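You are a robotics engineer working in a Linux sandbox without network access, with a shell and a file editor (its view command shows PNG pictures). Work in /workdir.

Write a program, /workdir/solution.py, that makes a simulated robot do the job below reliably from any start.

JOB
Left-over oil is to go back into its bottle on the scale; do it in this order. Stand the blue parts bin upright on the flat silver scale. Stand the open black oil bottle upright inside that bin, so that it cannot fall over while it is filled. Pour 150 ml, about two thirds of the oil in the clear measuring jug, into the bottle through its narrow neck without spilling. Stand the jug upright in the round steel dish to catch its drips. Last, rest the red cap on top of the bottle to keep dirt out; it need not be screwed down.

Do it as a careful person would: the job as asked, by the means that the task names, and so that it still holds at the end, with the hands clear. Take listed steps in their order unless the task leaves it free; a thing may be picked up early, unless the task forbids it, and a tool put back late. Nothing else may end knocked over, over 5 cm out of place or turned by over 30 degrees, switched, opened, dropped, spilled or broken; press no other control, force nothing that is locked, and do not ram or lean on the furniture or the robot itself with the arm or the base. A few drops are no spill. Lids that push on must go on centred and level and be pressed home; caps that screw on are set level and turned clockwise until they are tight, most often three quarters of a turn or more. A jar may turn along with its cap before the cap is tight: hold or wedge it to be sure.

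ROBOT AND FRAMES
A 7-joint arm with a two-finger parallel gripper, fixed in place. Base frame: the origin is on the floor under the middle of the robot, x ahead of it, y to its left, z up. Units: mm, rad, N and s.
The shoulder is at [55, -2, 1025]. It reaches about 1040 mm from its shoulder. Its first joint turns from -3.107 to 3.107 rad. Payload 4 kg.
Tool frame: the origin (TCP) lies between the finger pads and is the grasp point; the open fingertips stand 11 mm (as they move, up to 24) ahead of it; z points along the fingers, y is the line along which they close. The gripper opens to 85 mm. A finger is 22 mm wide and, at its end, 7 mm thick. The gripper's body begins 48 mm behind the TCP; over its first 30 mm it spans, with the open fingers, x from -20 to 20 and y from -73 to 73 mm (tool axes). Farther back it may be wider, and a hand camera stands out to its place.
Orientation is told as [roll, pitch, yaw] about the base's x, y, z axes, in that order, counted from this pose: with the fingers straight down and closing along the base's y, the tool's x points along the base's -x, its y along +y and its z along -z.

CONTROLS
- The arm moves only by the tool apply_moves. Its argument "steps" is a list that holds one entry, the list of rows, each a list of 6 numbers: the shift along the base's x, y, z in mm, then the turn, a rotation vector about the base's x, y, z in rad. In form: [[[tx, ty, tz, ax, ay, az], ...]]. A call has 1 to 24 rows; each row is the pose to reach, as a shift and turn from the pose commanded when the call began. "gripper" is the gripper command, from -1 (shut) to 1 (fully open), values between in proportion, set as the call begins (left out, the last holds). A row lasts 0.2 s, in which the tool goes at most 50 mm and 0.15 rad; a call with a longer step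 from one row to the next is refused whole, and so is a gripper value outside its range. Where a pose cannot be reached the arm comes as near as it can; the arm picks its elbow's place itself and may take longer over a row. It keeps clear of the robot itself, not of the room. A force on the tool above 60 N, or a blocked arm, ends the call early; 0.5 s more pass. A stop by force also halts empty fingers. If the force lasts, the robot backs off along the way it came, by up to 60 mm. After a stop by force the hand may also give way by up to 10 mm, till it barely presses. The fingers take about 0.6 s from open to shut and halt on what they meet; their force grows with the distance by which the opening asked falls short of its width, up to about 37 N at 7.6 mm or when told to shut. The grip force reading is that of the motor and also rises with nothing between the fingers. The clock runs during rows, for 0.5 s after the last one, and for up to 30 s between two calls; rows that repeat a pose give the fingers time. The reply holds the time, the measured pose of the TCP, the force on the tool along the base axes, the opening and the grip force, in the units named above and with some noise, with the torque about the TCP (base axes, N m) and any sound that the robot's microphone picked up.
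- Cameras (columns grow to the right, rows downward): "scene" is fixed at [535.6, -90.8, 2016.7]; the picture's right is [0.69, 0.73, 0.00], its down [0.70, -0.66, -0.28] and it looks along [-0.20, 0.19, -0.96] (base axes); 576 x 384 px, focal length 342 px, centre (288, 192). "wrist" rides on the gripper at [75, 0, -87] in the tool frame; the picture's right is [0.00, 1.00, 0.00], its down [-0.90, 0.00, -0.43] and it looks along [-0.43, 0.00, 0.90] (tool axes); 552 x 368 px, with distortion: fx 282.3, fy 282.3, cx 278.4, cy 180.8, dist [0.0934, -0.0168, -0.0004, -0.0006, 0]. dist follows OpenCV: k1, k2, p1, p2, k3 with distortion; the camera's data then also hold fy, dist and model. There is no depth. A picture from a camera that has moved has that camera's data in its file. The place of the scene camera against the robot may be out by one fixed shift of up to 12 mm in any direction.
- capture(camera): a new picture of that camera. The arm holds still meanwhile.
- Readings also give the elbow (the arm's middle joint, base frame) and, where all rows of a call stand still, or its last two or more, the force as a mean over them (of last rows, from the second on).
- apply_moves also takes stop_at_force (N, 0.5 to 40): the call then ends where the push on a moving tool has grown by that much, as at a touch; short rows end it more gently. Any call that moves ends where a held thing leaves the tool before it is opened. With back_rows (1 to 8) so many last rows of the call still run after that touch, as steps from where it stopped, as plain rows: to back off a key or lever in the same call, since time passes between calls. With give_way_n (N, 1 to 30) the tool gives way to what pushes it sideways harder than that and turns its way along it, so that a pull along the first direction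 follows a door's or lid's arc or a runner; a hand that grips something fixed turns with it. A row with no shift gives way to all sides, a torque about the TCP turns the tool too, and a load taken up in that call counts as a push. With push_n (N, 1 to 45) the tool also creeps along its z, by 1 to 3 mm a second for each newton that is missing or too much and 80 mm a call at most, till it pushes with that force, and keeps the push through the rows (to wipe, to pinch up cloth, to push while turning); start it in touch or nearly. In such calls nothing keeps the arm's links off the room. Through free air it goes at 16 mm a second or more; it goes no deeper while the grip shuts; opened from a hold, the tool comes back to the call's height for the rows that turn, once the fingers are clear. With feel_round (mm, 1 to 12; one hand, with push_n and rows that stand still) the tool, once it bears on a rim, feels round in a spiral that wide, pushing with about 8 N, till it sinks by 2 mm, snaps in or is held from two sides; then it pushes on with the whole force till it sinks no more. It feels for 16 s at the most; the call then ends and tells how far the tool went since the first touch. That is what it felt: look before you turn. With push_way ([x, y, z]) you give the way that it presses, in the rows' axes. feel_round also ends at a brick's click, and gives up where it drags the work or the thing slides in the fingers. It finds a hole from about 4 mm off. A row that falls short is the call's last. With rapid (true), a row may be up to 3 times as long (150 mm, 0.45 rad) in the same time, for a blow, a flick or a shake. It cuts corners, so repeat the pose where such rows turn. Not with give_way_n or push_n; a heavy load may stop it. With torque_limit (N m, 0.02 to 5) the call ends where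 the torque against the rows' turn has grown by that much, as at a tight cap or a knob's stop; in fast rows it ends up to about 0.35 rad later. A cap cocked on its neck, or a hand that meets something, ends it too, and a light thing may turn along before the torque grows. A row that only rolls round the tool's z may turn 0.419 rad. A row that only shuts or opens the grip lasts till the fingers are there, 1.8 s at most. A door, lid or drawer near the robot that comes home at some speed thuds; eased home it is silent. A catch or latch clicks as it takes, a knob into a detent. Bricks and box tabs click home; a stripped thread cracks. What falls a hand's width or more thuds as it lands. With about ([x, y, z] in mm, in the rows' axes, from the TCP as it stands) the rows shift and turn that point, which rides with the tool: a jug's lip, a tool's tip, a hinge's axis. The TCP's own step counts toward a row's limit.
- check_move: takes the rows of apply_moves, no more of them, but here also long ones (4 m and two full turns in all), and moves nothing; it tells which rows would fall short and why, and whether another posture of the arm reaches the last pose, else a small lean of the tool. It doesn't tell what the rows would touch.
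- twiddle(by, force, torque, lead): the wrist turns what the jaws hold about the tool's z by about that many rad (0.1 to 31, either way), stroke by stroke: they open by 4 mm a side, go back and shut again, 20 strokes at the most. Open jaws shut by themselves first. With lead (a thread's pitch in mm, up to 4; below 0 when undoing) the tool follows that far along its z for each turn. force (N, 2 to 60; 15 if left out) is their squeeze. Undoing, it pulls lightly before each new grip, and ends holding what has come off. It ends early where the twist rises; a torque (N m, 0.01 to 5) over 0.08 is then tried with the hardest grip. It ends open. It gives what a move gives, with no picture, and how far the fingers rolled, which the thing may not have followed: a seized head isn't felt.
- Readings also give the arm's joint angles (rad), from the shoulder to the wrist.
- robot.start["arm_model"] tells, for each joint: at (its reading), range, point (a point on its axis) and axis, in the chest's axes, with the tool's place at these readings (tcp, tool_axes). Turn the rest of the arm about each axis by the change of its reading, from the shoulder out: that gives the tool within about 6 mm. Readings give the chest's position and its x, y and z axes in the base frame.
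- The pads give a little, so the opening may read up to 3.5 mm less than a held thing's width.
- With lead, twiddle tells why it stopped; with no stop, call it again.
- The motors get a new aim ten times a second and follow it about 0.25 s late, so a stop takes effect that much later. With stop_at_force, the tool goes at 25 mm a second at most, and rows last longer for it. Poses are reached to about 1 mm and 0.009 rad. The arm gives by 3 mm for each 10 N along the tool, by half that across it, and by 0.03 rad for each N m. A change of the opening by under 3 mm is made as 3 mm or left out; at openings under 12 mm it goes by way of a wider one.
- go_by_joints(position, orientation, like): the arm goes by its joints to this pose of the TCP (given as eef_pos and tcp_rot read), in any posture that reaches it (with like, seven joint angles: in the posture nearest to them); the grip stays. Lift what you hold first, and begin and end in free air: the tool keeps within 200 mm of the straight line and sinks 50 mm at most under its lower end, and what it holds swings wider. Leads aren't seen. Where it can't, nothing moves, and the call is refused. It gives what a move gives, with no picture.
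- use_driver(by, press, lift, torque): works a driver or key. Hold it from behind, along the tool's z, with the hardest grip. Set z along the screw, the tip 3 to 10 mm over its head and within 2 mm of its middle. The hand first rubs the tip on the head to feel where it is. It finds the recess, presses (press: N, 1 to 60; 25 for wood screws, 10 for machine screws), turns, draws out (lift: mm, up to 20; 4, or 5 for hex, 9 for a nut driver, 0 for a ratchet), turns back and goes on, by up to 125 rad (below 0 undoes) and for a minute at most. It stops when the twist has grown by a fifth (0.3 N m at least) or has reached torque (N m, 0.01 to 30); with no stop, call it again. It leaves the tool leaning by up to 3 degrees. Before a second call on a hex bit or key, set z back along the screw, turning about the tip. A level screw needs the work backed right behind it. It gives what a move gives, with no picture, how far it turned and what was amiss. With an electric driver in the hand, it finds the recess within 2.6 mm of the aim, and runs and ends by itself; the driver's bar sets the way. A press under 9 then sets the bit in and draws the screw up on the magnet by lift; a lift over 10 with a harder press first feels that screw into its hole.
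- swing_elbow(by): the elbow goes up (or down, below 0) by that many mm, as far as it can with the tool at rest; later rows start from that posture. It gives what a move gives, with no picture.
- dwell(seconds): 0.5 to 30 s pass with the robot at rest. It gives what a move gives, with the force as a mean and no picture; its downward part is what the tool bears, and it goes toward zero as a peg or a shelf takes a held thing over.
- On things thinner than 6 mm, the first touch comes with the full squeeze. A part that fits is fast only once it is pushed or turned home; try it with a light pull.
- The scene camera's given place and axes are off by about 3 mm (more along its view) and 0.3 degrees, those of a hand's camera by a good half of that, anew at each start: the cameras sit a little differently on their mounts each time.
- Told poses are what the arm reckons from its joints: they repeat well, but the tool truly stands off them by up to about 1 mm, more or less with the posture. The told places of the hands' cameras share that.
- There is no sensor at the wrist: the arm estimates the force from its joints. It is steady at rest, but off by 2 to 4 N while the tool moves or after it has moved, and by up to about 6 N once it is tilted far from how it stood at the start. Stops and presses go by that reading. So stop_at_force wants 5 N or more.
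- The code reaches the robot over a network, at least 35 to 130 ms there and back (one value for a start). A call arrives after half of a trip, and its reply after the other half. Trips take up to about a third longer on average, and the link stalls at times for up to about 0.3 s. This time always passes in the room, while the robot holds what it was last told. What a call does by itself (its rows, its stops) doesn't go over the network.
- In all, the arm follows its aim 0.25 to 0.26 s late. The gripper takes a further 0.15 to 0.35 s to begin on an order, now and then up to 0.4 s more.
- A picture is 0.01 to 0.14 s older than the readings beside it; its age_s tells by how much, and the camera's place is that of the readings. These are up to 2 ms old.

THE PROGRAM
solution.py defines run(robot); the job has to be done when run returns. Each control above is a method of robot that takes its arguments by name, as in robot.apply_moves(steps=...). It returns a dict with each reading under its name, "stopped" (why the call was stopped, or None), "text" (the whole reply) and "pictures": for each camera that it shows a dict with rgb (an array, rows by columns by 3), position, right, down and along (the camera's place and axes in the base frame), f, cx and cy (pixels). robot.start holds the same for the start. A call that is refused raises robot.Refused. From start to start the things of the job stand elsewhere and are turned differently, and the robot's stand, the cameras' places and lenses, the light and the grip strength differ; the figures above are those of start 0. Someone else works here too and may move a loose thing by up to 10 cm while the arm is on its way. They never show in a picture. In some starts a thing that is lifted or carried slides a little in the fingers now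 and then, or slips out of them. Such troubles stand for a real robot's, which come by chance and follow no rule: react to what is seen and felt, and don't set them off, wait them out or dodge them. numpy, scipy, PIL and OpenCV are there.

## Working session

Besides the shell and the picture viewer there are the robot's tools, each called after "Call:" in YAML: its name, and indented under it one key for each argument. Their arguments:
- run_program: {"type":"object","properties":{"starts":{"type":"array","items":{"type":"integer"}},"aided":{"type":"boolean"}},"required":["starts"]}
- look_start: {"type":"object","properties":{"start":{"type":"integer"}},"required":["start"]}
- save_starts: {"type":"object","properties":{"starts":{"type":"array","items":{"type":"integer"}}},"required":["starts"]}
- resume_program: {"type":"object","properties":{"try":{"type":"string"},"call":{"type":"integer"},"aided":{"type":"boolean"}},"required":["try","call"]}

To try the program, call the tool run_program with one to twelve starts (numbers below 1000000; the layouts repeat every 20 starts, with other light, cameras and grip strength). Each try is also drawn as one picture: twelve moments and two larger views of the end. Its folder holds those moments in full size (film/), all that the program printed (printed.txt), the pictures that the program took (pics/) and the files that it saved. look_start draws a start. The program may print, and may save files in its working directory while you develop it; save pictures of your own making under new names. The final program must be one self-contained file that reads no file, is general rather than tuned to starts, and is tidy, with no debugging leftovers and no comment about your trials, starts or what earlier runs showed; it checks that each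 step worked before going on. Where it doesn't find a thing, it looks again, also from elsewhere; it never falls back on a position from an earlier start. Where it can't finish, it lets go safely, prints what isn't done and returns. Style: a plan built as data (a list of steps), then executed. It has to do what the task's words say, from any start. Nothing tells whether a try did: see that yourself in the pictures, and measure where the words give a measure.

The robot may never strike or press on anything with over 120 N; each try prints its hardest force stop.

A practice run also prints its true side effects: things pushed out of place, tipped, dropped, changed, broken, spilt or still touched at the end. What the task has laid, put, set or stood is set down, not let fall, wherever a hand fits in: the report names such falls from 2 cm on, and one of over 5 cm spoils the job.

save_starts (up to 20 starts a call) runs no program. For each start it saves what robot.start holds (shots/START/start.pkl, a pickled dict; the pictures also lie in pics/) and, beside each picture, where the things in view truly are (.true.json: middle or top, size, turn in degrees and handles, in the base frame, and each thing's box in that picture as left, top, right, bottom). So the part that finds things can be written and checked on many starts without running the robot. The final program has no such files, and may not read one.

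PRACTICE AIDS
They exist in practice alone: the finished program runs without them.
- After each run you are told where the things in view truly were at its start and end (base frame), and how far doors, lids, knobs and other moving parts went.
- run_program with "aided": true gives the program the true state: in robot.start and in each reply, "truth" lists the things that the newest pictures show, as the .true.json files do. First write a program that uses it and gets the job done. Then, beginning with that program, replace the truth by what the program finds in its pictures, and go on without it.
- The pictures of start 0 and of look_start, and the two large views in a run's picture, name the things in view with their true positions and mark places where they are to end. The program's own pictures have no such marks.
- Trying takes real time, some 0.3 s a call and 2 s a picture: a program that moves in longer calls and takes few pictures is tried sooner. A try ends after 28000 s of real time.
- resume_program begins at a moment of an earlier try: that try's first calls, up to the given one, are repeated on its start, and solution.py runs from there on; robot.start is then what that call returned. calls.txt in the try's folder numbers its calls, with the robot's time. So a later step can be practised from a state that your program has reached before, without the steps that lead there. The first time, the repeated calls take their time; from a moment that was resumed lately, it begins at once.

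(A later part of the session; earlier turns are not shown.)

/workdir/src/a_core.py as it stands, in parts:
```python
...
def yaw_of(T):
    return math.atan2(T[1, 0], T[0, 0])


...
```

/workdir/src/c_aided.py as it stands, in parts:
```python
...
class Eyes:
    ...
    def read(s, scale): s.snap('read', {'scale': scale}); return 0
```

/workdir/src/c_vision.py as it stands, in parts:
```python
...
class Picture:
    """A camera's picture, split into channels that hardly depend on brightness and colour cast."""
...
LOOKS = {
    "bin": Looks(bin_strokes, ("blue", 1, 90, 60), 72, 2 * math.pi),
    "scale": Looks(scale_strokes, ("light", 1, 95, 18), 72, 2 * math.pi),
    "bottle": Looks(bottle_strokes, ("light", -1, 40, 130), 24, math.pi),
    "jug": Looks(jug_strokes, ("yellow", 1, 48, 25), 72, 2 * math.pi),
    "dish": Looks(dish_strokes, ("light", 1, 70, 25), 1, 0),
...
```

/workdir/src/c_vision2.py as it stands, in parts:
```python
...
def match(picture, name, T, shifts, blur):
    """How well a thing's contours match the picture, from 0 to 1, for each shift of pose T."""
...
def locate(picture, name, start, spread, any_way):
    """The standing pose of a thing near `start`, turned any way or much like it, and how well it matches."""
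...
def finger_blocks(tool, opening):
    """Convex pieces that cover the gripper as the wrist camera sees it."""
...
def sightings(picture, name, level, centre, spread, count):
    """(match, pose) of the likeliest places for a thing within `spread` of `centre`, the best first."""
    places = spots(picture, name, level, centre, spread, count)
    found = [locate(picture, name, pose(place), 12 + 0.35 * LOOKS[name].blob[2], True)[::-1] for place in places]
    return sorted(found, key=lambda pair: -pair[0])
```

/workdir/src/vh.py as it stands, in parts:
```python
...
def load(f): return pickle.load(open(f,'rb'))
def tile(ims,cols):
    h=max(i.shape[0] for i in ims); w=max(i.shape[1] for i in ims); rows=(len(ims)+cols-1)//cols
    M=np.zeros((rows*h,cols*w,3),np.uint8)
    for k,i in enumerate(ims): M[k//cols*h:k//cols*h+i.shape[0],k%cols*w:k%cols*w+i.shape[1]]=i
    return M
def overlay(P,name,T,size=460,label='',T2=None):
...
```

```bash
cd /workdir/src && cat c_vision.py c_vision2.py vh.py ev_scene.py
```

```text
# ---------------------------------------------------------------- pictures

class Picture:
    """A camera's picture, split into channels that hardly depend on brightness and colour cast."""

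    def __init__(self, data, hiding=()):
        self.eye = np.array(data["position"], float)
        self.axes = np.array([data["right"], data["down"], data["along"]], float)
        self.focal = np.array([data["f"], data.get("fy", data["f"])])
        self.centre = np.array([data["cx"], data["cy"]]) - 0.5
        self.lens = data.get("dist", (0, 0, 0, 0, 0))
        self.rgb = np.asarray(data["rgb"], np.float32)
        red, green, blue = np.moveaxis(np.log(cv2.GaussianBlur(self.rgb, (0, 0), 0.6) + 15), 2, 0)
        self.channels = {"light": (red + green + blue) / 3, "blue": blue - red, "red": red - green,
                         "yellow": green - blue, "green": green - (red + blue) / 2}
        self.open = np.ones(red.shape, np.float32)
        self.open[:2] = self.open[-2:] = self.open[:, :2] = self.open[:, -2:] = 0
        for corners in hiding:
            cv2.fillConvexPoly(self.open, cv2.convexHull(np.round(self.project(corners)).astype(np.int32)), 0)
        self.blurred = {}

    def project(self, points):
        local = (points - self.eye) @ self.axes.T
        x, y = np.moveaxis(local[..., :2] / np.maximum(local[..., 2:], 5), -1, 0)
        k1, k2, p1, p2, k3 = self.lens
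        r2 = np.minimum(x * x + y * y, 2.5)
        gain = 1 + r2 * (k1 + r2 * (k2 + r2 * k3))
        bent = [x * gain + 2 * p1 * x * y + p2 * (r2 + 2 * x * x), y * gain + p1 * (r2 + 2 * y * y) + 2 * p2 * x * y]
        return np.stack(bent, -1) * self.focal + self.centre

    def zoom(self, point):
        """Pixels to the mm at a point."""
        return self.focal[0] / max((point - self.eye) @ self.axes[2], 40)

    @staticmethod
    def sample(image, pixels):
        flat = pixels.astype(np.float32).reshape(-1, pixels.shape[-2], 2)
        return cv2.remap(image, flat, None, cv2.INTER_LINEAR).reshape(pixels.shape[:-1] + image.shape[2:])

    def channel(self, name, blur):
        if (name, blur) not in self.blurred:
            self.blurred[name, blur] = cv2.GaussianBlur(self.channels[name], (0, 0), blur)
        return self.blurred[name, blur]

    def normals(self, T, stroke):
        """Where a stroke of a thing at pose T lies in the picture, and the way outwards from it."""
        pixels = self.project(placed(T, stroke.points))
        along = unit(self.project(placed(T, stroke.points + stroke.tangents)) - pixels + 1e-9)
        return pixels, np.stack([-along[:, 1], along[:, 0]], 1)

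    def contrast(self, cue, pixels, normals, blur):
        """How clearly the picture shows a cue at these places; about 1 or more where it is plain."""
        image, reach = self.channel(cue.channel, blur), (blur + 0.8) * normals
        inside, outside = self.sample(image, pixels - reach), self.sample(image, pixels + reach)
        if cue.kind == "line":
            return (self.sample(image, pixels) - (inside + outside) / 2 - 0.3 * np.abs(inside - outside)) / cue.size
        return np.abs(inside - outside) / cue.size if cue.kind == "edge" else (inside - outside) / cue.size


# ---------------------------------------------------------------- how the things look

@dataclass(frozen=True)
class Cue:
    """A "step" of this size from outside to inside, an "edge" either way, or a thin "line"."""
    channel: str
    size: float
    kind: str = "step"


@dataclass
class Stroke:
    """Points along a contour in a thing's frame; seen from the camera, its inside lies to the left."""
    cue: Cue
    points: np.ndarray
    tangents: np.ndarray
    weight: float = 1.0
    exact: bool = True


def closed(line):
    return np.vstack([line, line[:1]])


def loop(cue, corners, count, steps=None, **more):
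    points = spaced(closed(corners), 3 * count, steps)
    return Stroke(cue, points[1::3], unit(points[2::3] - points[::3]), **more)


def ring(radius, z, x=0.0):
    return rounded(radius, radius, radius, z, 48, x)


def block(*ranges):
    return np.stack(np.meshgrid(*ranges), -1).reshape(-1, 3).astype(float)


def silhouette(cue, parts, eye, count, **more):
    """The outline of a union of convex parts, as seen from `eye`."""
    along = unit(np.vstack(parts).mean(0) - eye)
    right = unit(np.cross(along, (0.3, 0.9, 0.1)))
    axes = np.array([right, np.cross(along, right), along])

    def flat(points):
        local = (points - eye) @ axes.T
        return 1000 * local[:, :2] / np.maximum(local[:, 2:], 5)

    rims = [part[cv2.convexHull(flat(part).astype(np.float32), clockwise=True, returnPoints=False)[:, 0]]
            for part in parts]
    steps = [steps_along(closed(flat(rim))) for rim in rims]
    points, tangents = [], []
    for i, rim in enumerate(rims):
        outline = loop(cue, rim, math.ceil(count * sum(steps[i]) / max(map(sum, steps))), steps[i])
        free = np.ones(len(outline.points), bool)
        for other in rims[:i] + rims[i + 1:]:
            corners = flat(other)
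            sides, to = unit(np.roll(corners, -1, 0) - corners), flat(outline.points)[:, None] - corners
            free &= (sides[:, 0] * to[..., 1] - sides[:, 1] * to[..., 0]).max(1) > -0.5
        points.append(outline.points[free])
        tangents.append(outline.tangents[free])
    return Stroke(cue, np.vstack(points), np.vstack(tangents), **more)


BIN_WALLS = [np.vstack([block((70 * side, 72 * side), (-113, 113), 0), block((70 * side, 75 * side), (-117, 117), 125)])
             for side in (-1, 1)]
BIN_WALLS += [np.vstack([block((-72, 72), 113, 0), block((-75, 75), (112, 117), 125)]),
              np.vstack([block((-72, 72), (-113, 113), 0), block((-73, 73), (-117, 115), 68)])]
BOTTLE_BODY = np.vstack([rounded(*section, 48) for section in
                         [(52, 25, 16, 0), (56, 27.5, 18, 8), (58.5, 29, 19, 140), (55, 27, 19, 158), (42, 23, 18, 175),
                          (22, 19, 18, 190)]])
BOTTLE_NECK = np.vstack([ring(17, 188), ring(17, 211.5)])
CAP_SHELL = np.vstack([ring(20, 0), ring(20, 19), ring(18, 22)])
JUG_HANDLE = [np.vstack([block(58, (-10, 10), (127, 135)), block(88, (-10, 10), (125, 134)), block(98, (-10, 10), 122)]),
              np.vstack([block((91, 99), (-10, 10), 122), block((91, 97), (-8, 8), 30)])]


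def jug_rim():
    angle = all_round(120)
    radius = 59.3 + 12.5 * np.exp(-((angle - math.pi) / 0.3) ** 2)
    return np.stack([radius * np.cos(angle), radius * np.sin(angle), np.full(120, 145.0)], 1)


def bin_strokes(eye):
    return [silhouette(Cue("blue", 0.35), BIN_WALLS, eye, 70)]


def scale_strokes(eye):
    display, button = rounded(30, 12, 0.1, 18, 40, 1) + (0, -86, 0), ring(9, 21, 56) + (0, -86, 0)
    return [loop(Cue("light", 0.3), rounded(85, 110, 14, 18, 120), 70),
            loop(Cue("green", 0.05), display, 14, weight=0.2, exact=False),
            loop(Cue("light", -0.4), button, 8, weight=0.2)]


def bottle_strokes(eye):
    return [silhouette(Cue("light", -0.3), [BOTTLE_BODY, BOTTLE_NECK], eye, 60),
            loop(Cue("light", -0.3), ring(17, 211.5), 36, weight=0.5)]


def jug_strokes(eye):
    return [loop(Cue("light", 0.03, "line"), jug_rim(), 120),
            silhouette(Cue("light", 0.08, "edge"), JUG_HANDLE, eye, 30, weight=0.3, exact=False),
            silhouette(Cue("yellow", 0.2), [np.vstack([ring(47, 3), ring(49.5, 30)])], eye, 40, weight=0.7, exact=False)]


def dish_strokes(eye):
    return [loop(Cue("light", 0.25), ring(75, 41), 60), loop(Cue("light", 0.15, "edge"), ring(63, 12), 40, weight=0.4)]


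def cap_strokes(eye):
    return [silhouette(Cue("red", 0.3), [CAP_SHELL], eye, 48)]


@dataclass(frozen=True)
class Looks:
    strokes: Callable     # the contours for an eye at a given place in the thing's frame
    blob: tuple           # channel, sign, radius and height of the patch of colour by which it is spotted
    turns: int            # how many ways round it is tried
    period: float         # the turn after which it looks the same


LOOKS = {
    "bin": Looks(bin_strokes, ("blue", 1, 90, 60), 72, 2 * math.pi),
    "scale": Looks(scale_strokes, ("light", 1, 95, 18), 72, 2 * math.pi),
    "bottle": Looks(bottle_strokes, ("light", -1, 40, 130), 24, math.pi),
    "jug": Looks(jug_strokes, ("yellow", 1, 48, 25), 72, 2 * math.pi),
    "dish": Looks(dish_strokes, ("light", 1, 70, 25), 1, 0),
    "cap": Looks(cap_strokes, ("red", 1, 21, 15), 1, 0),
}


def strokes_of(name, T, picture):
    return [s for s in LOOKS[name].strokes(placed(inverse(T), picture.eye)) if len(s.points)]


# ---------------------------------------------------------------- fitting shapes to pictures

def grid(spread, step, first=X, second=Y):
    """Shifts that fill a disc."""
    line = np.arange(-(spread // step), spread // step + 1) * step
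    a, b = np.meshgrid(line, line)
    inside = np.hypot(a, b) <= spread
    return np.outer(a[inside], first) + np.outer(b[inside], second)


def match(picture, name, T, shifts, blur):
    """How well a thing's contours match the picture, from 0 to 1, for each shift of pose T."""
    strokes = strokes_of(name, T, picture)
    total = np.zeros(len(shifts))
    for stroke in strokes:
        pixels = picture.project(placed(T, stroke.points) + shifts[:, None])
        plain = np.tanh(picture.contrast(stroke.cue, pixels, picture.normals(T, stroke)[1], blur))
        seen = picture.sample(picture.open, pixels)
        total += stroke.weight * (seen * plain + (1 - seen) * 0.25).mean(1)
    return total / sum(stroke.weight for stroke in strokes)


def search(picture, name, poses, shifts, blur):
    """The best match among these poses and shifts."""
    scores = np.array([match(picture, name, T, shifts, blur) for T in poses])
    which, where = np.unravel_index(scores.argmax(), scores.shape)
    return shifted(poses[which], shifts[where]), scores.max()


def refine(picture, name, T, freedoms):
    """Draws a thing's contours onto the edges near them. `freedoms` are small moves of the pose, of about 1 mm."""
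    for reach in (4, 3, 2, 2):
        across, rows, misses = np.arange(-reach, reach + 0.1, 0.25), [], []
        for stroke in strokes_of(name, T, picture):
            pixels, normals = picture.normals(T, stroke)
            probes = pixels + across[:, None, None] * normals
            plain = picture.contrast(stroke.cue, probes, normals, 0.7) * (picture.sample(picture.open, probes).min(0) > 0.9)
            peak = (plain * np.exp(-0.5 * (across / reach) ** 2)[:, None]).argmax(0)
            near = np.maximum(plain - 0.6 * plain[peak, np.arange(len(peak))], 0) * (abs(across[:, None] - across[peak]) < 1.6)
            miss = across @ near / (near.sum(0) + 1e-9)
            weight = np.tanh(np.maximum(plain.max(0), 0)) * (1 if stroke.exact else 0.2) / (1 + (3 * miss / reach) ** 2)
            weight = np.sqrt(weight * stroke.weight / len(peak))
            rows.append(weight[:, None] * np.stack([((picture.project(placed(free(T, 1), stroke.points)) - pixels)
                                                     * normals).sum(1) for free in freedoms], 1))
            misses.append(weight * miss)
        J = np.vstack(rows)
        amounts = np.linalg.solve(J.T @ J + 1e-3 * np.eye(len(freedoms)), J.T @ np.concatenate(misses))
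        for free, amount in zip(freedoms, amounts):
            T = free(T, amount)
    return T


def sliding(way):
    return lambda T, amount: shifted(T, amount * way)


def turning(axis, point=None):
    return lambda T, amount: turned_about(T[:3, 3] if point is None else point, turn(axis, amount / 70)) @ T


def locate(picture, name, start, spread, any_way):
    """The standing pose of a thing near `start`, turned any way or much like it, and how well it matches."""
    looks = LOOKS[name]
    pixel = 1 / picture.zoom(placed(start, Z * looks.blob[3]))
    step = looks.period / looks.turns
    yaws = np.arange(looks.turns) * step if any_way or not step else np.arange(-3, 4) * step
    blur = float(np.clip(round(3 / pixel), 1, 4))
    T = search(picture, name, [start @ standing(0, 0, 0, yaw) for yaw in yaws], grid(spread, 1.5 * blur * pixel), blur)[0]
    yaws = np.arange(looks.turns) * step if name == "jug" and any_way else np.unique(np.arange(-2, 3) * step / 2)
    T = search(picture, name, [T @ standing(0, 0, 0, yaw) for yaw in yaws], grid(2.5 * blur * pixel, pixel), 1.0)[0]
    T = refine(picture, name, T, [sliding(X), sliding(Y)] + [turning(Z)] * bool(step))
    return T, match(picture, name, T, np.zeros((1, 3)), 1.0)[0]


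def spots(picture, name, level, centre, spread, count):
    """Places on a level where a patch of a thing's colour and size shows, the plainest first."""
    channel, sign, radius, height = LOOKS[name].blob
    step = radius / 5
    line = np.arange(-spread - 2 * radius, spread + 2 * radius, step)
    places = np.stack([*np.meshgrid(centre[0] + line, centre[1] + line), np.full((len(line),) * 2, level + height)], -1)
    pixels = picture.project(places)
    seen = picture.sample(picture.open, pixels)
    values = sign * picture.sample(picture.channel(channel, 1.0), pixels) * seen
    inner, outer = (ndimage.gaussian_filter(values, size) / (ndimage.gaussian_filter(seen, size) + 1e-3) for size in (2.5, 7))
    patch = (inner - outer) * (ndimage.gaussian_filter(seen, 2.5) > 0.4)
    peaks = (patch == ndimage.maximum_filter(patch, 7)) & (patch > 0.01)
    peaks &= np.linalg.norm(places[..., :2] - centre[:2], axis=-1) < spread
    return (places[peaks] - height * Z)[np.argsort(-patch[peaks])[:count]]


def finger_blocks(tool, opening):
    """Convex pieces that cover the gripper as the wrist camera sees it."""
    half = opening / 2
    tip = 25 - 13 * (opening / 85) ** 2
    pieces = [block((-22, 22), (-66, 66), (-75, -47))]
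    for side in (-1, 1):
        pieces += [block((-12, 12), (side * (half - 1), side * (half + 9)), (tip - 40, tip + 1)),
                   block((-14, 14), (side * (half + 4), side * (half + 18)), (tip - 62, tip - 28)),
                   np.vstack([block((-20, 20), (side * (half + 6), side * (half + 27)), tip - 47),
                              block((-20, 20), (side * 12, side * 66), -68)])]
    return [placed(tool, piece) for piece in pieces]


def arm_blocks(model, joints):
    """Convex pieces that cover the arm as the scene camera sees it."""
    at, _, points, _ = model.forward(joints[None])
    places = [points[0, 0] - 100 * Z, points[0, 1], points[0, 3], points[0, 5], at[0]]
    ball = np.vstack([ring(62, 0), ring(40, 50), ring(40, -50)])
    return [np.vstack([a + ball, b + ball]) for a, b in zip(places, places[1:])]


def sightings(picture, name, level, centre, spread, count):
    """(match, pose) of the likeliest places for a thing within `spread` of `centre`, the best first."""
    places = spots(picture, name, level, centre, spread, count)
    found = [locate(picture, name, pose(place), 12 + 0.35 * LOOKS[name].blob[2], True)[::-1] for place in places]
    return sorted(found, key=lambda pair: -pair[0])
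# vision harness
import sys, glob, pickle, json, time
exec(''.join(open('/workdir/src/'+f).read() for f in ('a_core.py','b_things.py','c_aided.py')))
exec(open('/workdir/src/c_vision.py').read())
try: exec(open('/workdir/src/c_vision2.py').read())
except FileNotFoundError: pass
log=lambda *a:None
def load(f): return pickle.load(open(f,'rb'))
def tile(ims,cols):
    h=max(i.shape[0] for i in ims); w=max(i.shape[1] for i in ims); rows=(len(ims)+cols-1)//cols
    M=np.zeros((rows*h,cols*w,3),np.uint8)
    for k,i in enumerate(ims): M[k//cols*h:k//cols*h+i.shape[0],k%cols*w:k%cols*w+i.shape[1]]=i
    return M
def overlay(P,name,T,size=460,label='',T2=None):
    S=strokes_of(name,T,P); px=np.vstack([P.normals(T,s)[0] for s in S]); px=np.clip(px,0,np.array(P.rgb.shape[1::-1]))
    c=(px.min(0)+px.max(0))/2; k=size/((px.max(0)-px.min(0)).max()*1.12+12)
    M=np.array([[k,0,size/2-k*c[0]],[0,k,size/2-k*c[1]]])
    im=np.clip(cv2.warpAffine((P.rgb*(0.6+0.4*P.open[...,None]))[:,:,::-1],M,(size,size),flags=cv2.INTER_CUBIC),0,255).astype(np.uint8).copy()
    for TT,col in((T,(0,255,0)),(T2,(255,0,255))):
      if TT is not None:
        for s in strokes_of(name,TT,P):
            p,n=P.normals(TT,s); p=p*k+M[:,2]
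            for a,b in zip(p,n):
                if abs(a).max()<5000: cv2.circle(im,tuple(np.round(a*8).astype(int).tolist()),8,col,-1,cv2.LINE_AA,3)
    cv2.putText(im,label,(3,12),0,0.42,(0,255,255),1); return im
exec(open('/workdir/src/vh.py').read())
def err(name,T,G):
    p=LOOKS[name].period or 1e-9; dy=(yaw_of(T)-yaw_of(G)+p/2)%p-p/2
    return np.linalg.norm(T[:2,3]-G[:2,3]),math.degrees(dy)
items=[]
for n in range(20):
    st=load(f'/workdir/shots/{n}/start.pkl'); items.append((f's{n}',st['pictures']['scene'],np.array(st['joint angles']),true_poses(json.load(open(f'/workdir/shots/{n}/pics/000_scene.true.json'))['things'])))
K=Kinematics(st)
for f in sorted(glob.glob('/workdir/runs/0[2-9]*/p01_scene.pkl')):
    d=load(f); items.append((f.split('/')[3][-7:],d['pic'],d['joints'],d['all']))
if __name__=='__main__':
  for lab,pic,q,tr in items[int(sys.argv[1])::2]:
    P=Picture(pic,arm_blocks(K,q)); t=time.time(); out=lab.ljust(8)
    for name in LOOKS:
        F=sightings(P,name,BENCH,K.shoulder,950,12 if name in('bottle','dish') else 5)
        good=[(s,T) for s,T in F if err(name,T,tr[name])[0]<30]; bad=[s for s,T in F if err(name,T,tr[name])[0]>=30]
        out+=f" {name[:3]} "+(f"{good[0][0]:.2f}/{max(bad,default=0):.2f} {err(name,good[0][1],tr[name])[0]:2.0f} {err(name,good[0][1],tr[name])[1]:4.0f}" if good else f"MISS/{max(bad,default=0):.2f}        ")+('!' if good and max(bad,default=0)>good[0][0] else '|')
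    print(out,round(time.time()-t,1),flush=True)
```

```bash
cd /workdir && cat dev/mont.py && ls runs | tail -20 && ls runs/021_start31 && cat runs/021_start31/log.txt | head -70 && python3 -c "
import json;d=json.load(open('shots/0/pics/000_scene.true.json'))
for t in d['things']: print({k:t[k] for k in t if k in('name','centre','top','size','yaw')})"
```

```text
import sys,pickle,cv2,numpy as np
# usage: mont.py out cols scale files...
out,cols,sc=sys.argv[1],int(sys.argv[2]),float(sys.argv[3])
ims=[]
for f in sys.argv[4:]:
    if f.endswith('.pkl'): im=pickle.load(open(f,'rb'))['pic']['rgb'][:,:,::-1].copy()
    else: im=cv2.imread(f)
    im=cv2.resize(im,None,fx=sc,fy=sc,interpolation=cv2.INTER_CUBIC if sc>1 else cv2.INTER_AREA)
    cv2.putText(im,'/'.join(f.split('/')[-1:]),(4,14),0,0.45,(0,255,255),1)
    ims.append(im)
h=max(i.shape[0] for i in ims); w=max(i.shape[1] for i in ims)
rows=(len(ims)+cols-1)//cols
M=np.zeros((rows*h,cols*w,3),np.uint8)
for k,i in enumerate(ims): M[k//cols*h:k//cols*h+i.shape[0],k%cols*w:k%cols*w+i.shape[1]]=i
cv2.imwrite(out,M)
007_start3
008_start0
009_start0
010_start0
011_start0
012_start0
013_start0
014_start3
015_start11
016_start3
017_start3
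018_start3
019_start3
020_start3
021_start21
021_start26
021_start31
021_start37
021_start52
021_start75
calls.txt
film
film.png
log.txt
p01_scene.pkl
p02_find_scale.pkl
p03_find_bin.pkl
p04_find_bin.pkl
p05_grip_bin.pkl
p06_grip_bin.pkl
p07_find_bin.pkl
p08_find_bottle.pkl
p09_find_bottle.pkl
p10_grip_bottle.pkl
p11_grip_bottle.pkl
p12_find_bottle.pkl
p13_read.pkl
p14_find_dish.pkl
p15_find_jug.pkl
p16_find_jug.pkl
p17_find_jug.pkl
p18_grip_jug.pkl
p19_grip_jug.pkl
p20_grip_jug.pkl
p21_read.pkl
p22_grip_jug.pkl
p23_grip_jug.pkl
p24_read.pkl
p25_grip_jug.pkl
p26_find_jug.pkl
p27_find_bottle.pkl
p28_find_cap.pkl
p29_find_cap.pkl
p30_find_cap.pkl
p31_grip_cap.pkl
p32_grip_cap.pkl
p33_find_cap.pkl
p34_scene.pkl
pics
printed.txt
solution.py
choose look at the scale 72 1.2 1.2
choose raise the hand 12 1.6 1.9
choose look at the bin 72 -1.4 -1.4
choose raise the hand 12 0.0 0.0
choose take the bin 67 4.8 5.3
choose raise the hand 12 0.0 0.0
grip bin 2.9 [ 1.2  0.4 -3.5] tilt 2 believed 0.5
choose carry the bin 6 4.1 4.2
grip bin 2.9 [ 1.3  0.5 -2.5] tilt 2 believed 0.2
touch bin [1.  1.6 2. ]
choose look at the bin 72 -1.9 -1.9
choose raise the hand 12 0.0 0.6
choose look at the bottle 72 -3.8 -3.8
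choose raise the hand 12 0.0 0.0
choose take the bottle 32 1.6 1.7
choose raise the hand 12 0.0 0.0
grip bottle 34.0 [ 0.5  2.1 -2.7] tilt 0 believed 0.2
choose carry the bottle 2 0.0 0.1
grip bottle 34.0 [ 0.   2.1 -2.4] tilt 1 believed 0.2
touch bottle [ 0.6 -1.4  3. ]
choose look at the bottle 72 -4.4 -4.4
choose raise the hand 12 0.0 0.0
choose look at the display 166 -2.3 -2.1
choose raise the hand 12 0.0 0.0
choose look at the dish 72 1.5 1.5
choose look at the jug 72 -1.9 -1.9
choose raise the hand 12 0.0 0.0
choose take the jug 96 0.3 0.5
choose raise the hand 12 0.6 0.6
grip jug 10.1 [ 1.7  0.7 -0.3] tilt 3 believed 2.6
choose pour 24 0.3 0.5
grip jug 9.7 [ 1.4  0.6 -0.8] tilt 0 believed 0.1
grip jug 9.7 [1.5 0.7 0.4] tilt 69 believed 69.0
nudge True -0.2
choose look at the display 720 0.6 0.8
choose V[  32. -112.  259.][-0.67  0.11 -0.73][-0.6  0.5 -0.9  1.8 -0.3  1.3  1.4] 0 0 0
choose pour 24 0.0 0.2
grip jug 9.7 [1.2 1.3 0. ] tilt 0 believed 0.3
grip jug 9.7 [1.3 1.2 0.5] tilt 74 believed 74.6
nudge True -0.1
choose look at the display 717 0.7 0.9
choose V[  32. -111.  259.][-0.68  0.1  -0.73][-0.5  0.5 -0.9  1.8 -0.3  1.3  1.5] 0 0 0
choose carry the jug 18 0.5 0.7
grip jug 10.1 [1.4 0.8 0.1] tilt 0 believed 0.2
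touch jug [ 0.9 -0.2 -0.3]
choose look at the jug 72 -1.5 -1.5
choose raise the hand 12 0.0 0.0
choose look at the bottle 72 -4.4 -4.4
choose raise the hand 12 0.6 0.6
choose look at the cap 72 1.2 1.2
choose raise the hand 12 0.0 0.0
choose take the cap 120 1.2 1.2
choose raise the hand 12 0.6 0.6
grip cap 39.5 [ 0.5 -0.1 -1.1] tilt 0 believed 0.2
choose carry the cap 8 0.0 0.0
grip cap 39.5 [ 0.8 -0.1 -0.3] tilt 0 believed 0.3
touch cap [0.4 0.5 0.4]
choose look at the cap 72 -4.5 -4.5
choose raise the hand 12 0.0 0.0
choose raise the hand 12 0.0 0.0
{'name': 'parts bin', 'centre': [141.0, 453.0, 922.0], 'size': [150.0, 235.0, 125.0], 'yaw': -45.0}
{'name': 'kitchen scale pan', 'top': [310.0, 324.0, 878.0], 'size': [146.0, 140.0], 'yaw': -45.0}
{'name': 'motor oil bottle', 'centre': [396.0, 141.0, 971.0], 'size': [117.0, 58.0, 223.0], 'yaw': -45.0}
{'name': 'tub', 'top': [141.0, 453.0, 864.0], 'size': [136.0, 221.0], 'yaw': -45.0}
{'name': 'measuring jug', 'centre': [562.0, 46.0, 932.0], 'size': [173.0, 120.0, 145.0], 'yaw': -45.0}
{'name': 'dish', 'top': [686.0, -106.0, 874.0], 'size': [94.0, 94.0], 'yaw': -45.0}
{'name': 'lid', 'centre': [516.0, 233.0, 871.0], 'size': [40.0, 40.0, 22.0], 'yaw': -45.0}
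{'name': 'kitchen scale tare button', 'centre': [275.0, 211.0, 879.0]}
{'name': 'steel parts dish', 'centre': [686.0, -106.0, 881.0], 'size': [150.0, 146.0, 42.0], 'yaw': -45.0}
{'name': 'kitchen scale', 'centre': [297.0, 311.0, 869.0], 'size': [170.0, 220.0, 18.0], 'yaw': -45.0}
```

View /workdir/start0/pics/000_scene.png

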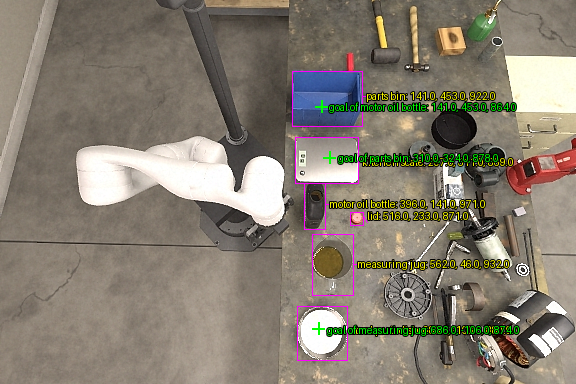

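```bash
cd /workdir && mkdir -p /tmp/v && python3 dev/mont.py /tmp/v/a.png 4 0.75 runs/021_start31/p0[2-9]*.pkl runs/021_start31/p1[0-7]*.pkl && python3 dev/mont.py /tmp/v/b.png 4 0.75 runs/021_start31/p1[8-9]*.pkl runs/021_start31/p2*.pkl runs/021_start31/p3[0-3]*.pkl
```

```text
(no output)
```

View /tmp/v/a.png

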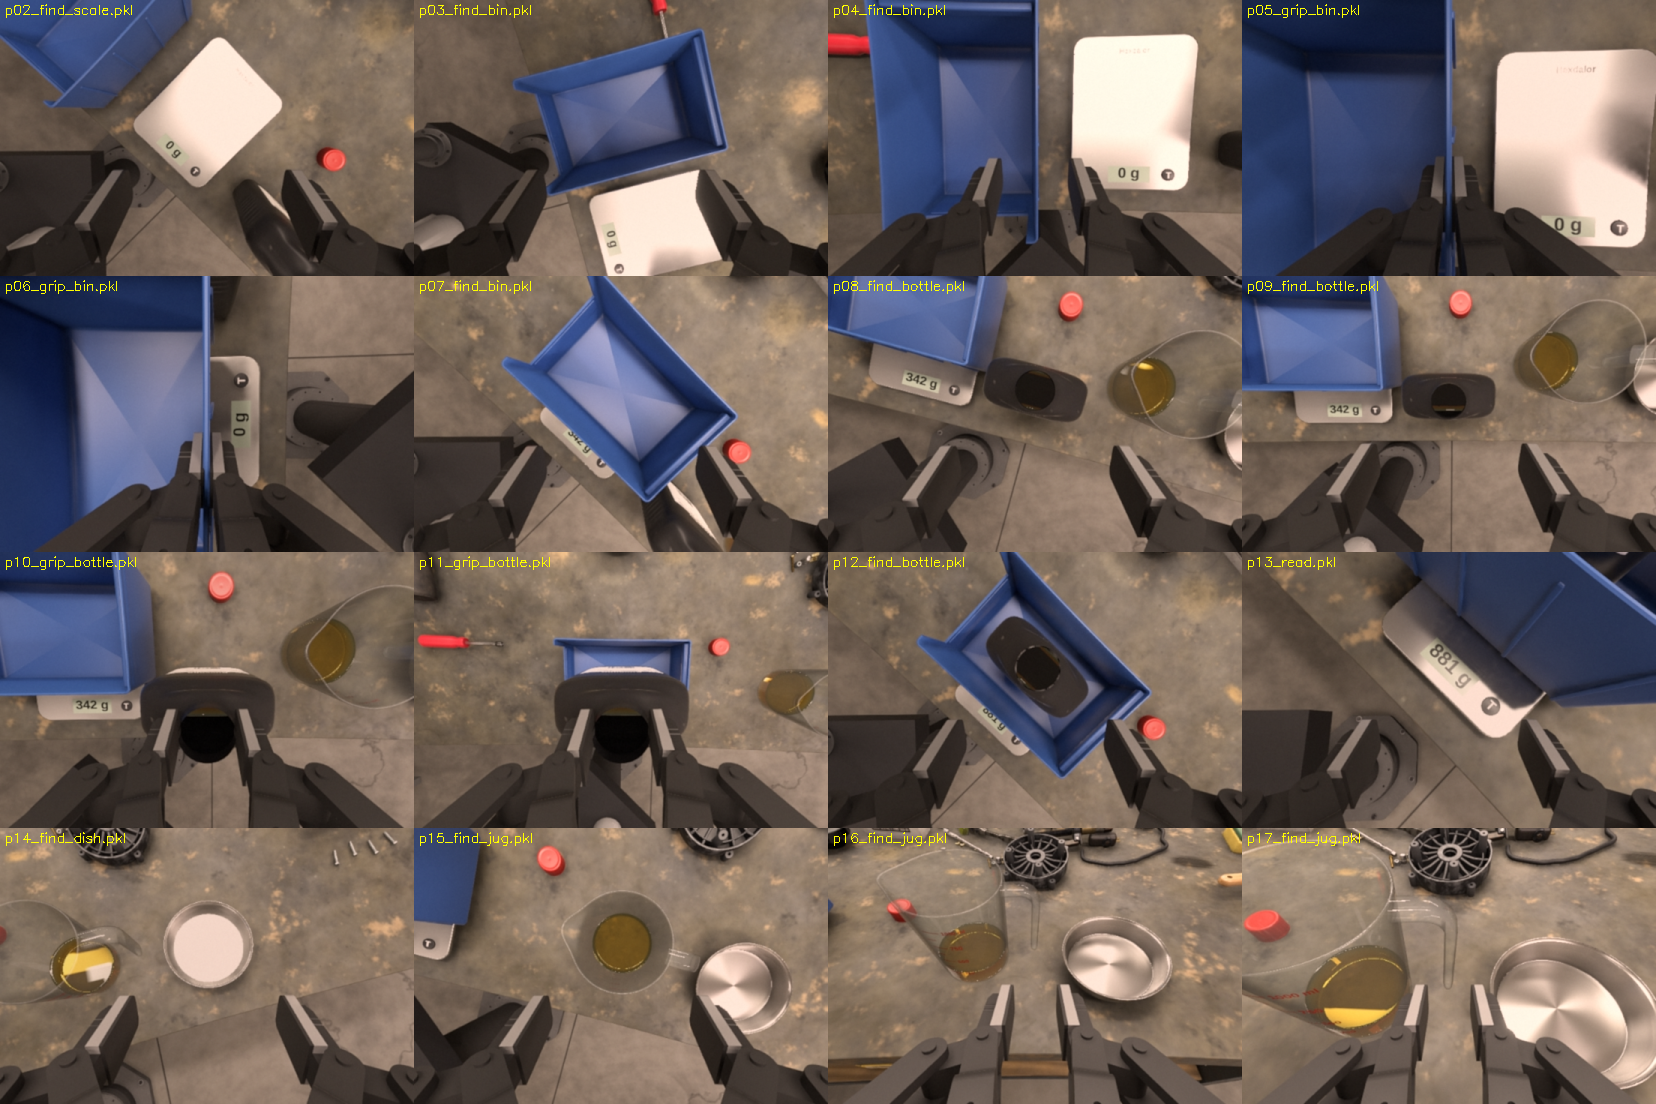

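View /tmp/v/b.png

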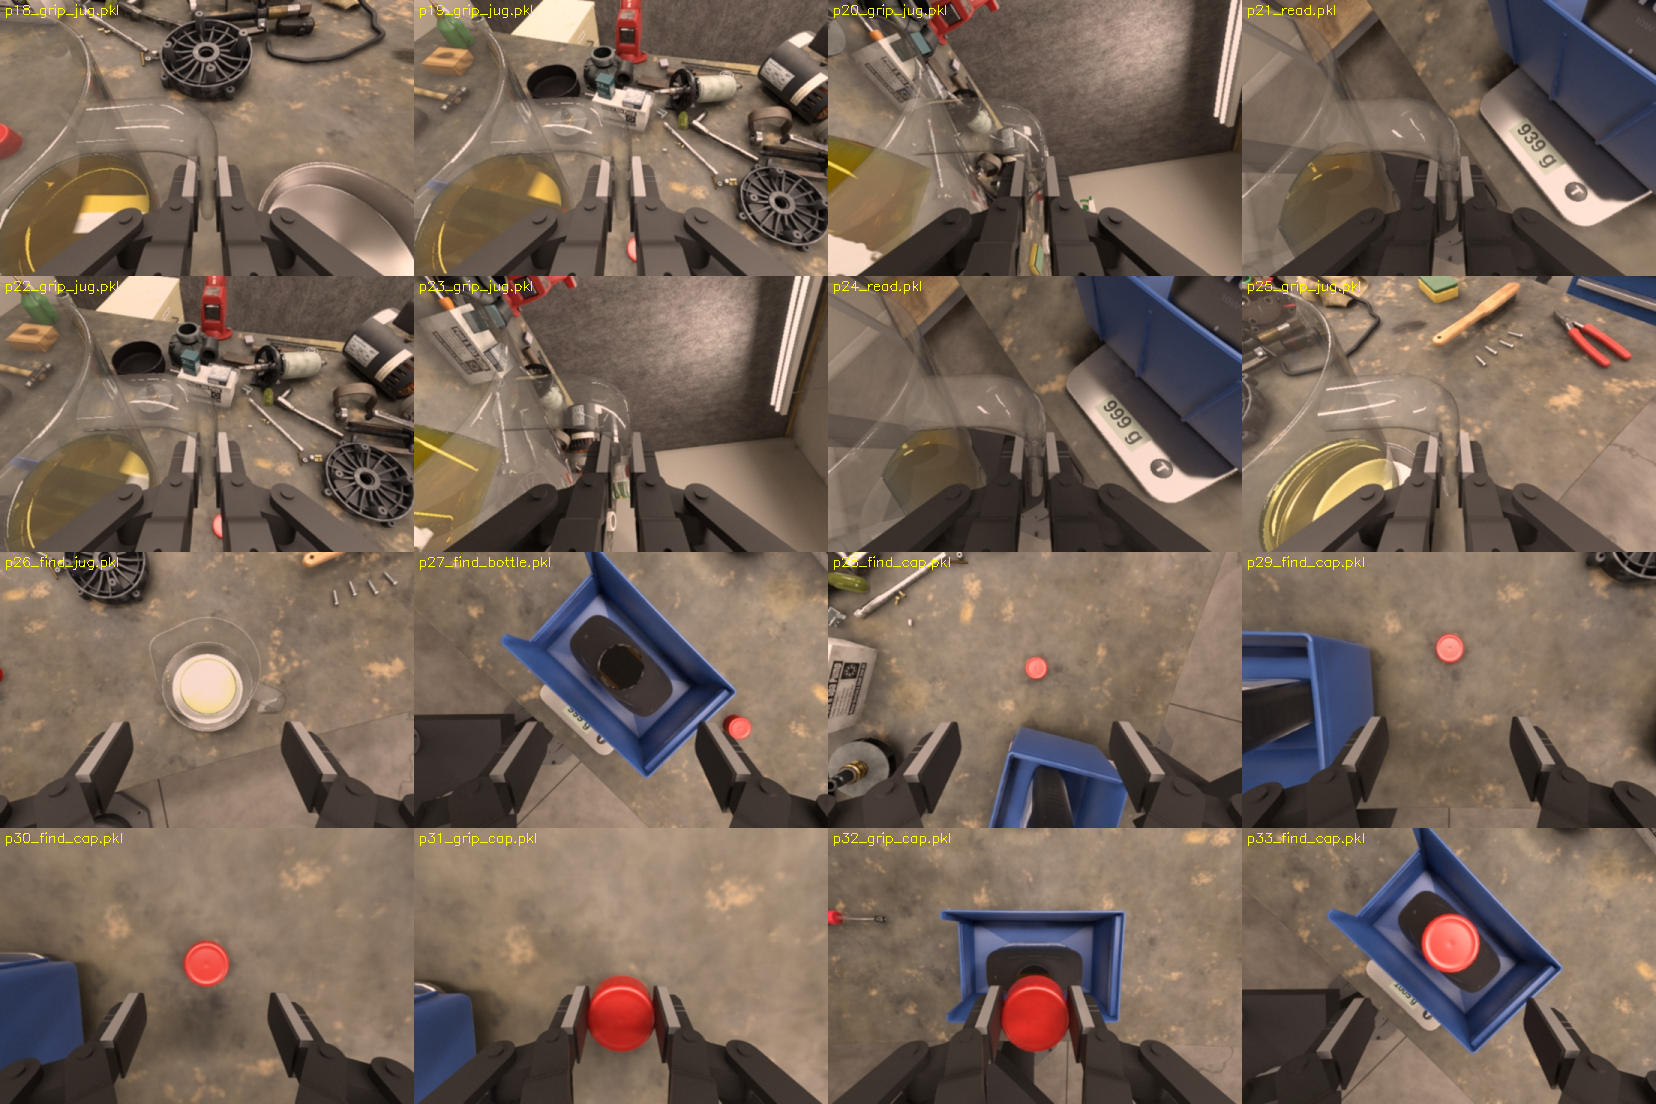

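```bash
cd /workdir/src && cat > ev_wrist.py <<'EOF'
exec(open('/workdir/src/vh.py').read())
def err(name,T,G):
    p=LOOKS[name].period or 1e-9; dy=(yaw_of(T)-yaw_of(G)+p/2)%p-p/2
    return (T[:2,3]-G[:2,3]),math.degrees(dy)
fs=sorted(glob.glob('/workdir/runs/0[2-9]*/p*find_*.pkl')+glob.glob('/workdir/runs/016*/p*find_*.pkl'))
names=sys.argv[1].split(',')
rng=np.random.default_rng(0); ims=[]
for name in names:
  for f in fs:
    if not f.endswith(f'find_{name}.pkl'): continue
    d=load(f); G=d['all'][name]
    P=Picture(d['pic'],finger_blocks(d['pose'],d['width'])); t=time.time()
    F=sightings(P,name,G[2,3],G[:3,3]+np.append(rng.uniform(-60,60,2),0),130,4)
    good=[(s,T) for s,T in F if np.linalg.norm(err(name,T,G)[0])<20]; bad=[s for s,T in F if np.linalg.norm(err(name,T,G)[0])>=20]
    lab=f.split('/')[3][-7:]+' '+f.split('/')[4][:3]
    print(name,lab,(f"{good[0][0]:.2f}/{max(bad,default=0):.2f} {err(name,good[0][1],G)[0].round(1)} {err(name,good[0][1],G)[1]:4.0f}" if good else f"MISS/{max(bad,default=0):.2f}"),round(time.time()-t,1),flush=True)
EOF
export OMP_NUM_THREADS=1; (python3 ev_wrist.py bin,scale,dish,cap > /tmp/v/e1.txt &  python3 ev_wrist.py bottle,jug > /tmp/v/e2.txt; wait); cat /tmp/v/e1.txt /tmp/v/e2.txt
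```

```text
bin _start3 p03 0.59/0.43 [-10.2 -10.1]    0 0.4
bin _start3 p04 MISS/0.33 0.2
bin _start3 p08 MISS/0.31 0.2
bin _start3 p09 MISS/0.35 0.2
bin _start3 p14 MISS/0.29 0.5
bin start21 p03 0.63/0.43 [-11.4 -11.4]    0 0.5
bin start21 p04 MISS/0.00 0.0
bin start21 p07 MISS/0.41 0.3
bin start21 p09 0.39/0.00 [-2.8 -3.2]    0 0.3
bin start26 p03 0.65/0.45 [-7.8 -7.8]    0 0.4
bin start26 p04 MISS/0.39 0.3
bin start26 p07 MISS/0.38 0.3
bin start31 p03 0.65/0.45 [-10.   -9.8]    0 0.4
bin start31 p04 MISS/0.37 0.3
bin start31 p07 MISS/0.42 0.2
bin start37 p03 0.58/0.45 [-13.4  -0.6]    0 0.4
bin start37 p04 MISS/0.38 0.3
bin start37 p07 MISS/0.41 0.5
bin start52 p03 0.68/0.49 [-8.3 -6.9]    0 0.4
bin start52 p04 MISS/0.00 0.0
bin start52 p07 0.62/0.00 [ 9.7 -8.6]   -0 0.2
bin start75 p03 0.80/0.44 [-0.3 -3.3]   -0 0.4
bin start75 p04 MISS/0.40 0.2
bin start75 p07 0.57/0.39 [  9.2 -12.2]   -0 0.4
scale _start3 p02 0.64/0.00 [-0.4  3.8]   -0 0.2
scale _start3 p07 MISS/0.00 0.0
scale start21 p02 0.84/0.00 [-1.5 -1.8]   -0 0.3
scale start26 p02 0.89/0.00 [0.6 0.6]   -0 0.3
scale start31 p02 0.86/0.00 [-1.4  0.5]    0 0.3
scale start37 p02 0.75/0.00 [1.6 0.2]    0 0.3
scale start52 p02 0.89/0.00 [0.5 1.4]   -0 0.2
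scale start75 p02 0.79/0.00 [-0.9 -1.3]   -0 0.3
dish _start3 p17 0.72/0.00 [ 2.4 -0.4]    0 0.0
dish _start3 p30 MISS/0.27 0.0
dish start31 p14 0.70/0.00 [-1.8  1.3]    0 0.0
dish start37 p14 0.75/0.00 [ 0.6 -1.5]   -0 0.0
dish start52 p14 0.63/0.00 [-1.2 -0.5]    0 0.0
dish start75 p14 0.73/0.00 [-1.6 -0.2]    0 0.0
cap _start3 p33 0.87/0.13 [-0.7  1.6]    0 0.0
cap _start3 p34 0.96/0.06 [-0.7  0.6]    0 0.0
cap _start3 p35 0.94/0.16 [-0.5  1.4]    0 0.0
cap _start3 p39 0.96/0.25 [-1.4  0.8]    0 0.0
cap start31 p28 0.87/0.07 [-1.6  2.6]    0 0.0
cap start31 p29 0.87/0.03 [-2.3  1.2]    0 0.0
cap start31 p30 0.96/0.23 [-1.8  1.1]    0 0.0
cap start31 p33 0.97/0.23 [-0.8  0. ]    0 0.0
cap start37 p28 0.85/0.08 [ 0.1 -1.4]   -0 0.0
cap start37 p29 0.86/0.12 [ 0.3 -1.1]   -0 0.0
cap start37 p30 0.93/0.25 [ 0.8 -0.6]   -0 0.0
cap start37 p33 0.96/0.22 [0.1 0. ]   -0 0.0
cap start52 p28 0.86/0.11 [0.8 0.4]    0 0.0
cap start52 p29 0.90/0.04 [0.9 0.5]    0 0.0
cap start52 p30 0.97/0.21 [1.2 0.1]    0 0.0
cap start52 p33 0.98/0.26 [1.7 1.2]   -0 0.0
cap start75 p28 0.89/0.00 [-1.1  0.2]    0 0.0
cap start75 p29 0.90/0.09 [-1.1 -1.5]    0 0.0
cap start75 p30 0.96/0.19 [-0.9 -1.4]    0 0.0
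cap start75 p33 0.98/0.25 [-0. -2.]   -0 0.0
bottle _start3 p10 0.64/0.26 [0.5 1.8]   -0 0.2
bottle _start3 p11 0.72/0.33 [-0.7  1.3]   -0 0.2
bottle _start3 p15 0.55/0.28 [-2.1  1.4]    2 0.2
bottle _start3 p18 0.48/0.29 [-1.1  1.3]    2 0.1
bottle _start3 p32 0.46/0.20 [-1.8  1.5]    2 0.1
bottle _start3 p38 0.43/0.23 [-9.7  9.2]    3 0.1
bottle start21 p08 0.72/0.23 [-2.2 -0.8]   -0 0.2
bottle start26 p08 0.73/0.22 [0.4 1. ]    0 0.1
bottle start26 p09 0.79/0.23 [0.4 0.3]   -0 0.1
bottle start26 p10 0.51/0.27 [-1.4 -1. ]    1 0.1
bottle start31 p08 0.71/0.28 [-0.8  0.8]   -0 0.2
bottle start31 p09 0.78/0.22 [-1.2  0.8]   -1 0.1
bottle start31 p12 0.55/0.30 [-1.3  0. ]   -0 0.2
bottle start31 p27 0.57/0.31 [-1.1 -0.1]   -0 0.2
bottle start37 p08 0.61/0.00 [ 0.7 -0.4]   -1 0.1
bottle start37 p09 0.69/0.20 [-0.1 -0.8]   -1 0.1
bottle start37 p12 0.45/0.29 [-1.8  0.9]    4 0.2
bottle start37 p27 0.48/0.30 [-1.8  0.6]    3 0.3
bottle start52 p08 0.75/0.24 [ 1.1 -0.9]    0 0.2
bottle start52 p09 0.84/0.28 [1.1 0.1]    0 0.1
bottle start52 p12 0.60/0.22 [1.  0.7]   -0 0.1
bottle start52 p27 0.62/0.29 [1.1 1.1]   -0 0.2
bottle start75 p08 0.69/0.22 [-1.5 -1.6]   -0 0.1
bottle start75 p09 0.76/0.34 [-1.6 -1.4]   -1 0.1
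bottle start75 p12 0.56/0.29 [-1.1 -2.1]    1 0.1
bottle start75 p27 0.52/0.28 [-1.5 -2.1]    1 0.2
jug _start3 p19 0.50/0.00 [-0.   3.7]   -4 0.5
jug _start3 p20 0.27/0.00 [-1.7  1.3]    9 0.5
jug _start3 p21 MISS/0.20 0.7
jug _start3 p31 0.30/0.00 [3.5 3. ] -139 0.4
jug start31 p15 0.82/0.00 [-1.4  1. ]   -0 0.4
jug start31 p16 0.45/0.00 [-1.6  1.7]    4 0.4
jug start31 p17 MISS/0.24 0.7
jug start31 p26 MISS/0.04 0.5
jug start37 p15 0.46/0.00 [1.7 0.7]   -4 0.5
jug start37 p16 0.17/0.00 [-0.2 -1. ]   11 0.4
jug start37 p17 MISS/0.21 0.7
jug start37 p26 0.21/0.00 [1.  0.8]    5 0.4
jug start52 p15 0.88/0.00 [0.7 0.3]   -0 0.4
jug start52 p16 0.61/0.00 [0.7 1. ]   -0 0.5
jug start52 p17 MISS/0.23 0.7
jug start52 p26 0.66/0.00 [-0.7 -0.2]   -0 0.5
jug start75 p15 0.47/0.00 [-2.2  1.6]   -5 0.5
jug start75 p16 0.18/0.00 [-1.3 -1.5]    8 0.5
jug start75 p17 MISS/0.20 0.7
jug start75 p26 0.33/0.17 [-0.5  1.8]   -2 0.9
```

```bash
cd /workdir/src && cat > x1.py <<'EOF'
exec(open('/workdir/src/vh.py').read())
ims=[]
for f,name in [('021_start31/p03_find_bin','bin'),('021_start31/p04_find_bin','bin'),('021_start31/p07_find_bin','bin'),('021_start75/p03_find_bin','bin'),('021_start37/p03_find_bin','bin'),('021_start52/p07_find_bin','bin')]:
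    d=load(f'/workdir/runs/{f}.pkl'); G=d['all'][name]
    P=Picture(d['pic'],finger_blocks(d['pose'],d['width']))
    T,s=locate(P,name,G,20,False)
    ims.append(overlay(P,name,G,540,f"{f[4:]} {match(P,name,G,np.zeros((1,3)),1.0)[0]:.2f} {s:.2f} {(T-G)[:2,3].round(1)}",T))
cv2.imwrite('/tmp/v/a.png',tile(ims,3))
EOF
python3 x1.py
```

```text
(no output)
```

View /tmp/v/a.png

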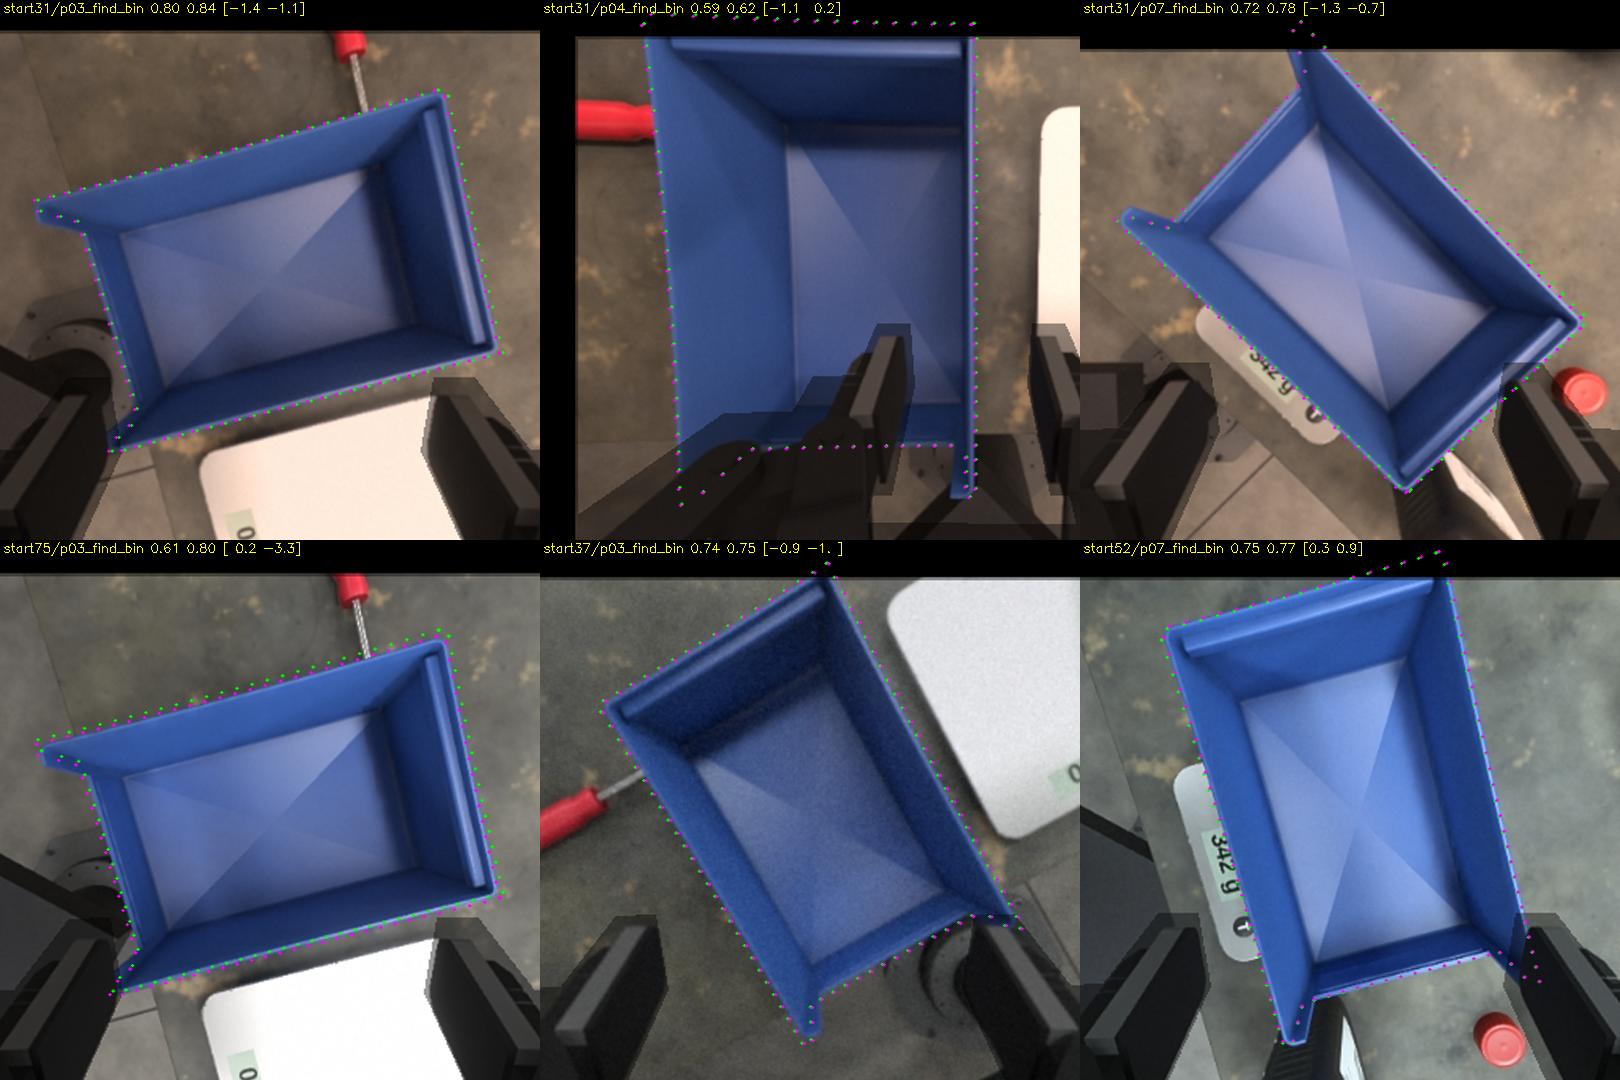

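```bash
cd /workdir/src && cat > x1.py <<'EOF'
exec(open('/workdir/src/vh.py').read())
ims=[]
for f,name in [(f'021_start{s}/p{p}_find_jug','jug') for p in (15,16,17) for s in (31,37,52,75)]:
    d=load(f'/workdir/runs/{f}.pkl'); G=d['all'][name]
    P=Picture(d['pic'],finger_blocks(d['pose'],d['width']))
    ims.append(overlay(P,name,G,460,f"{f[4:]} {match(P,name,G,np.zeros((1,3)),1.0)[0]:.2f}"))
cv2.imwrite('/tmp/v/a.png',tile(ims,4))
EOF
python3 x1.py
```

```text
(no output)
```

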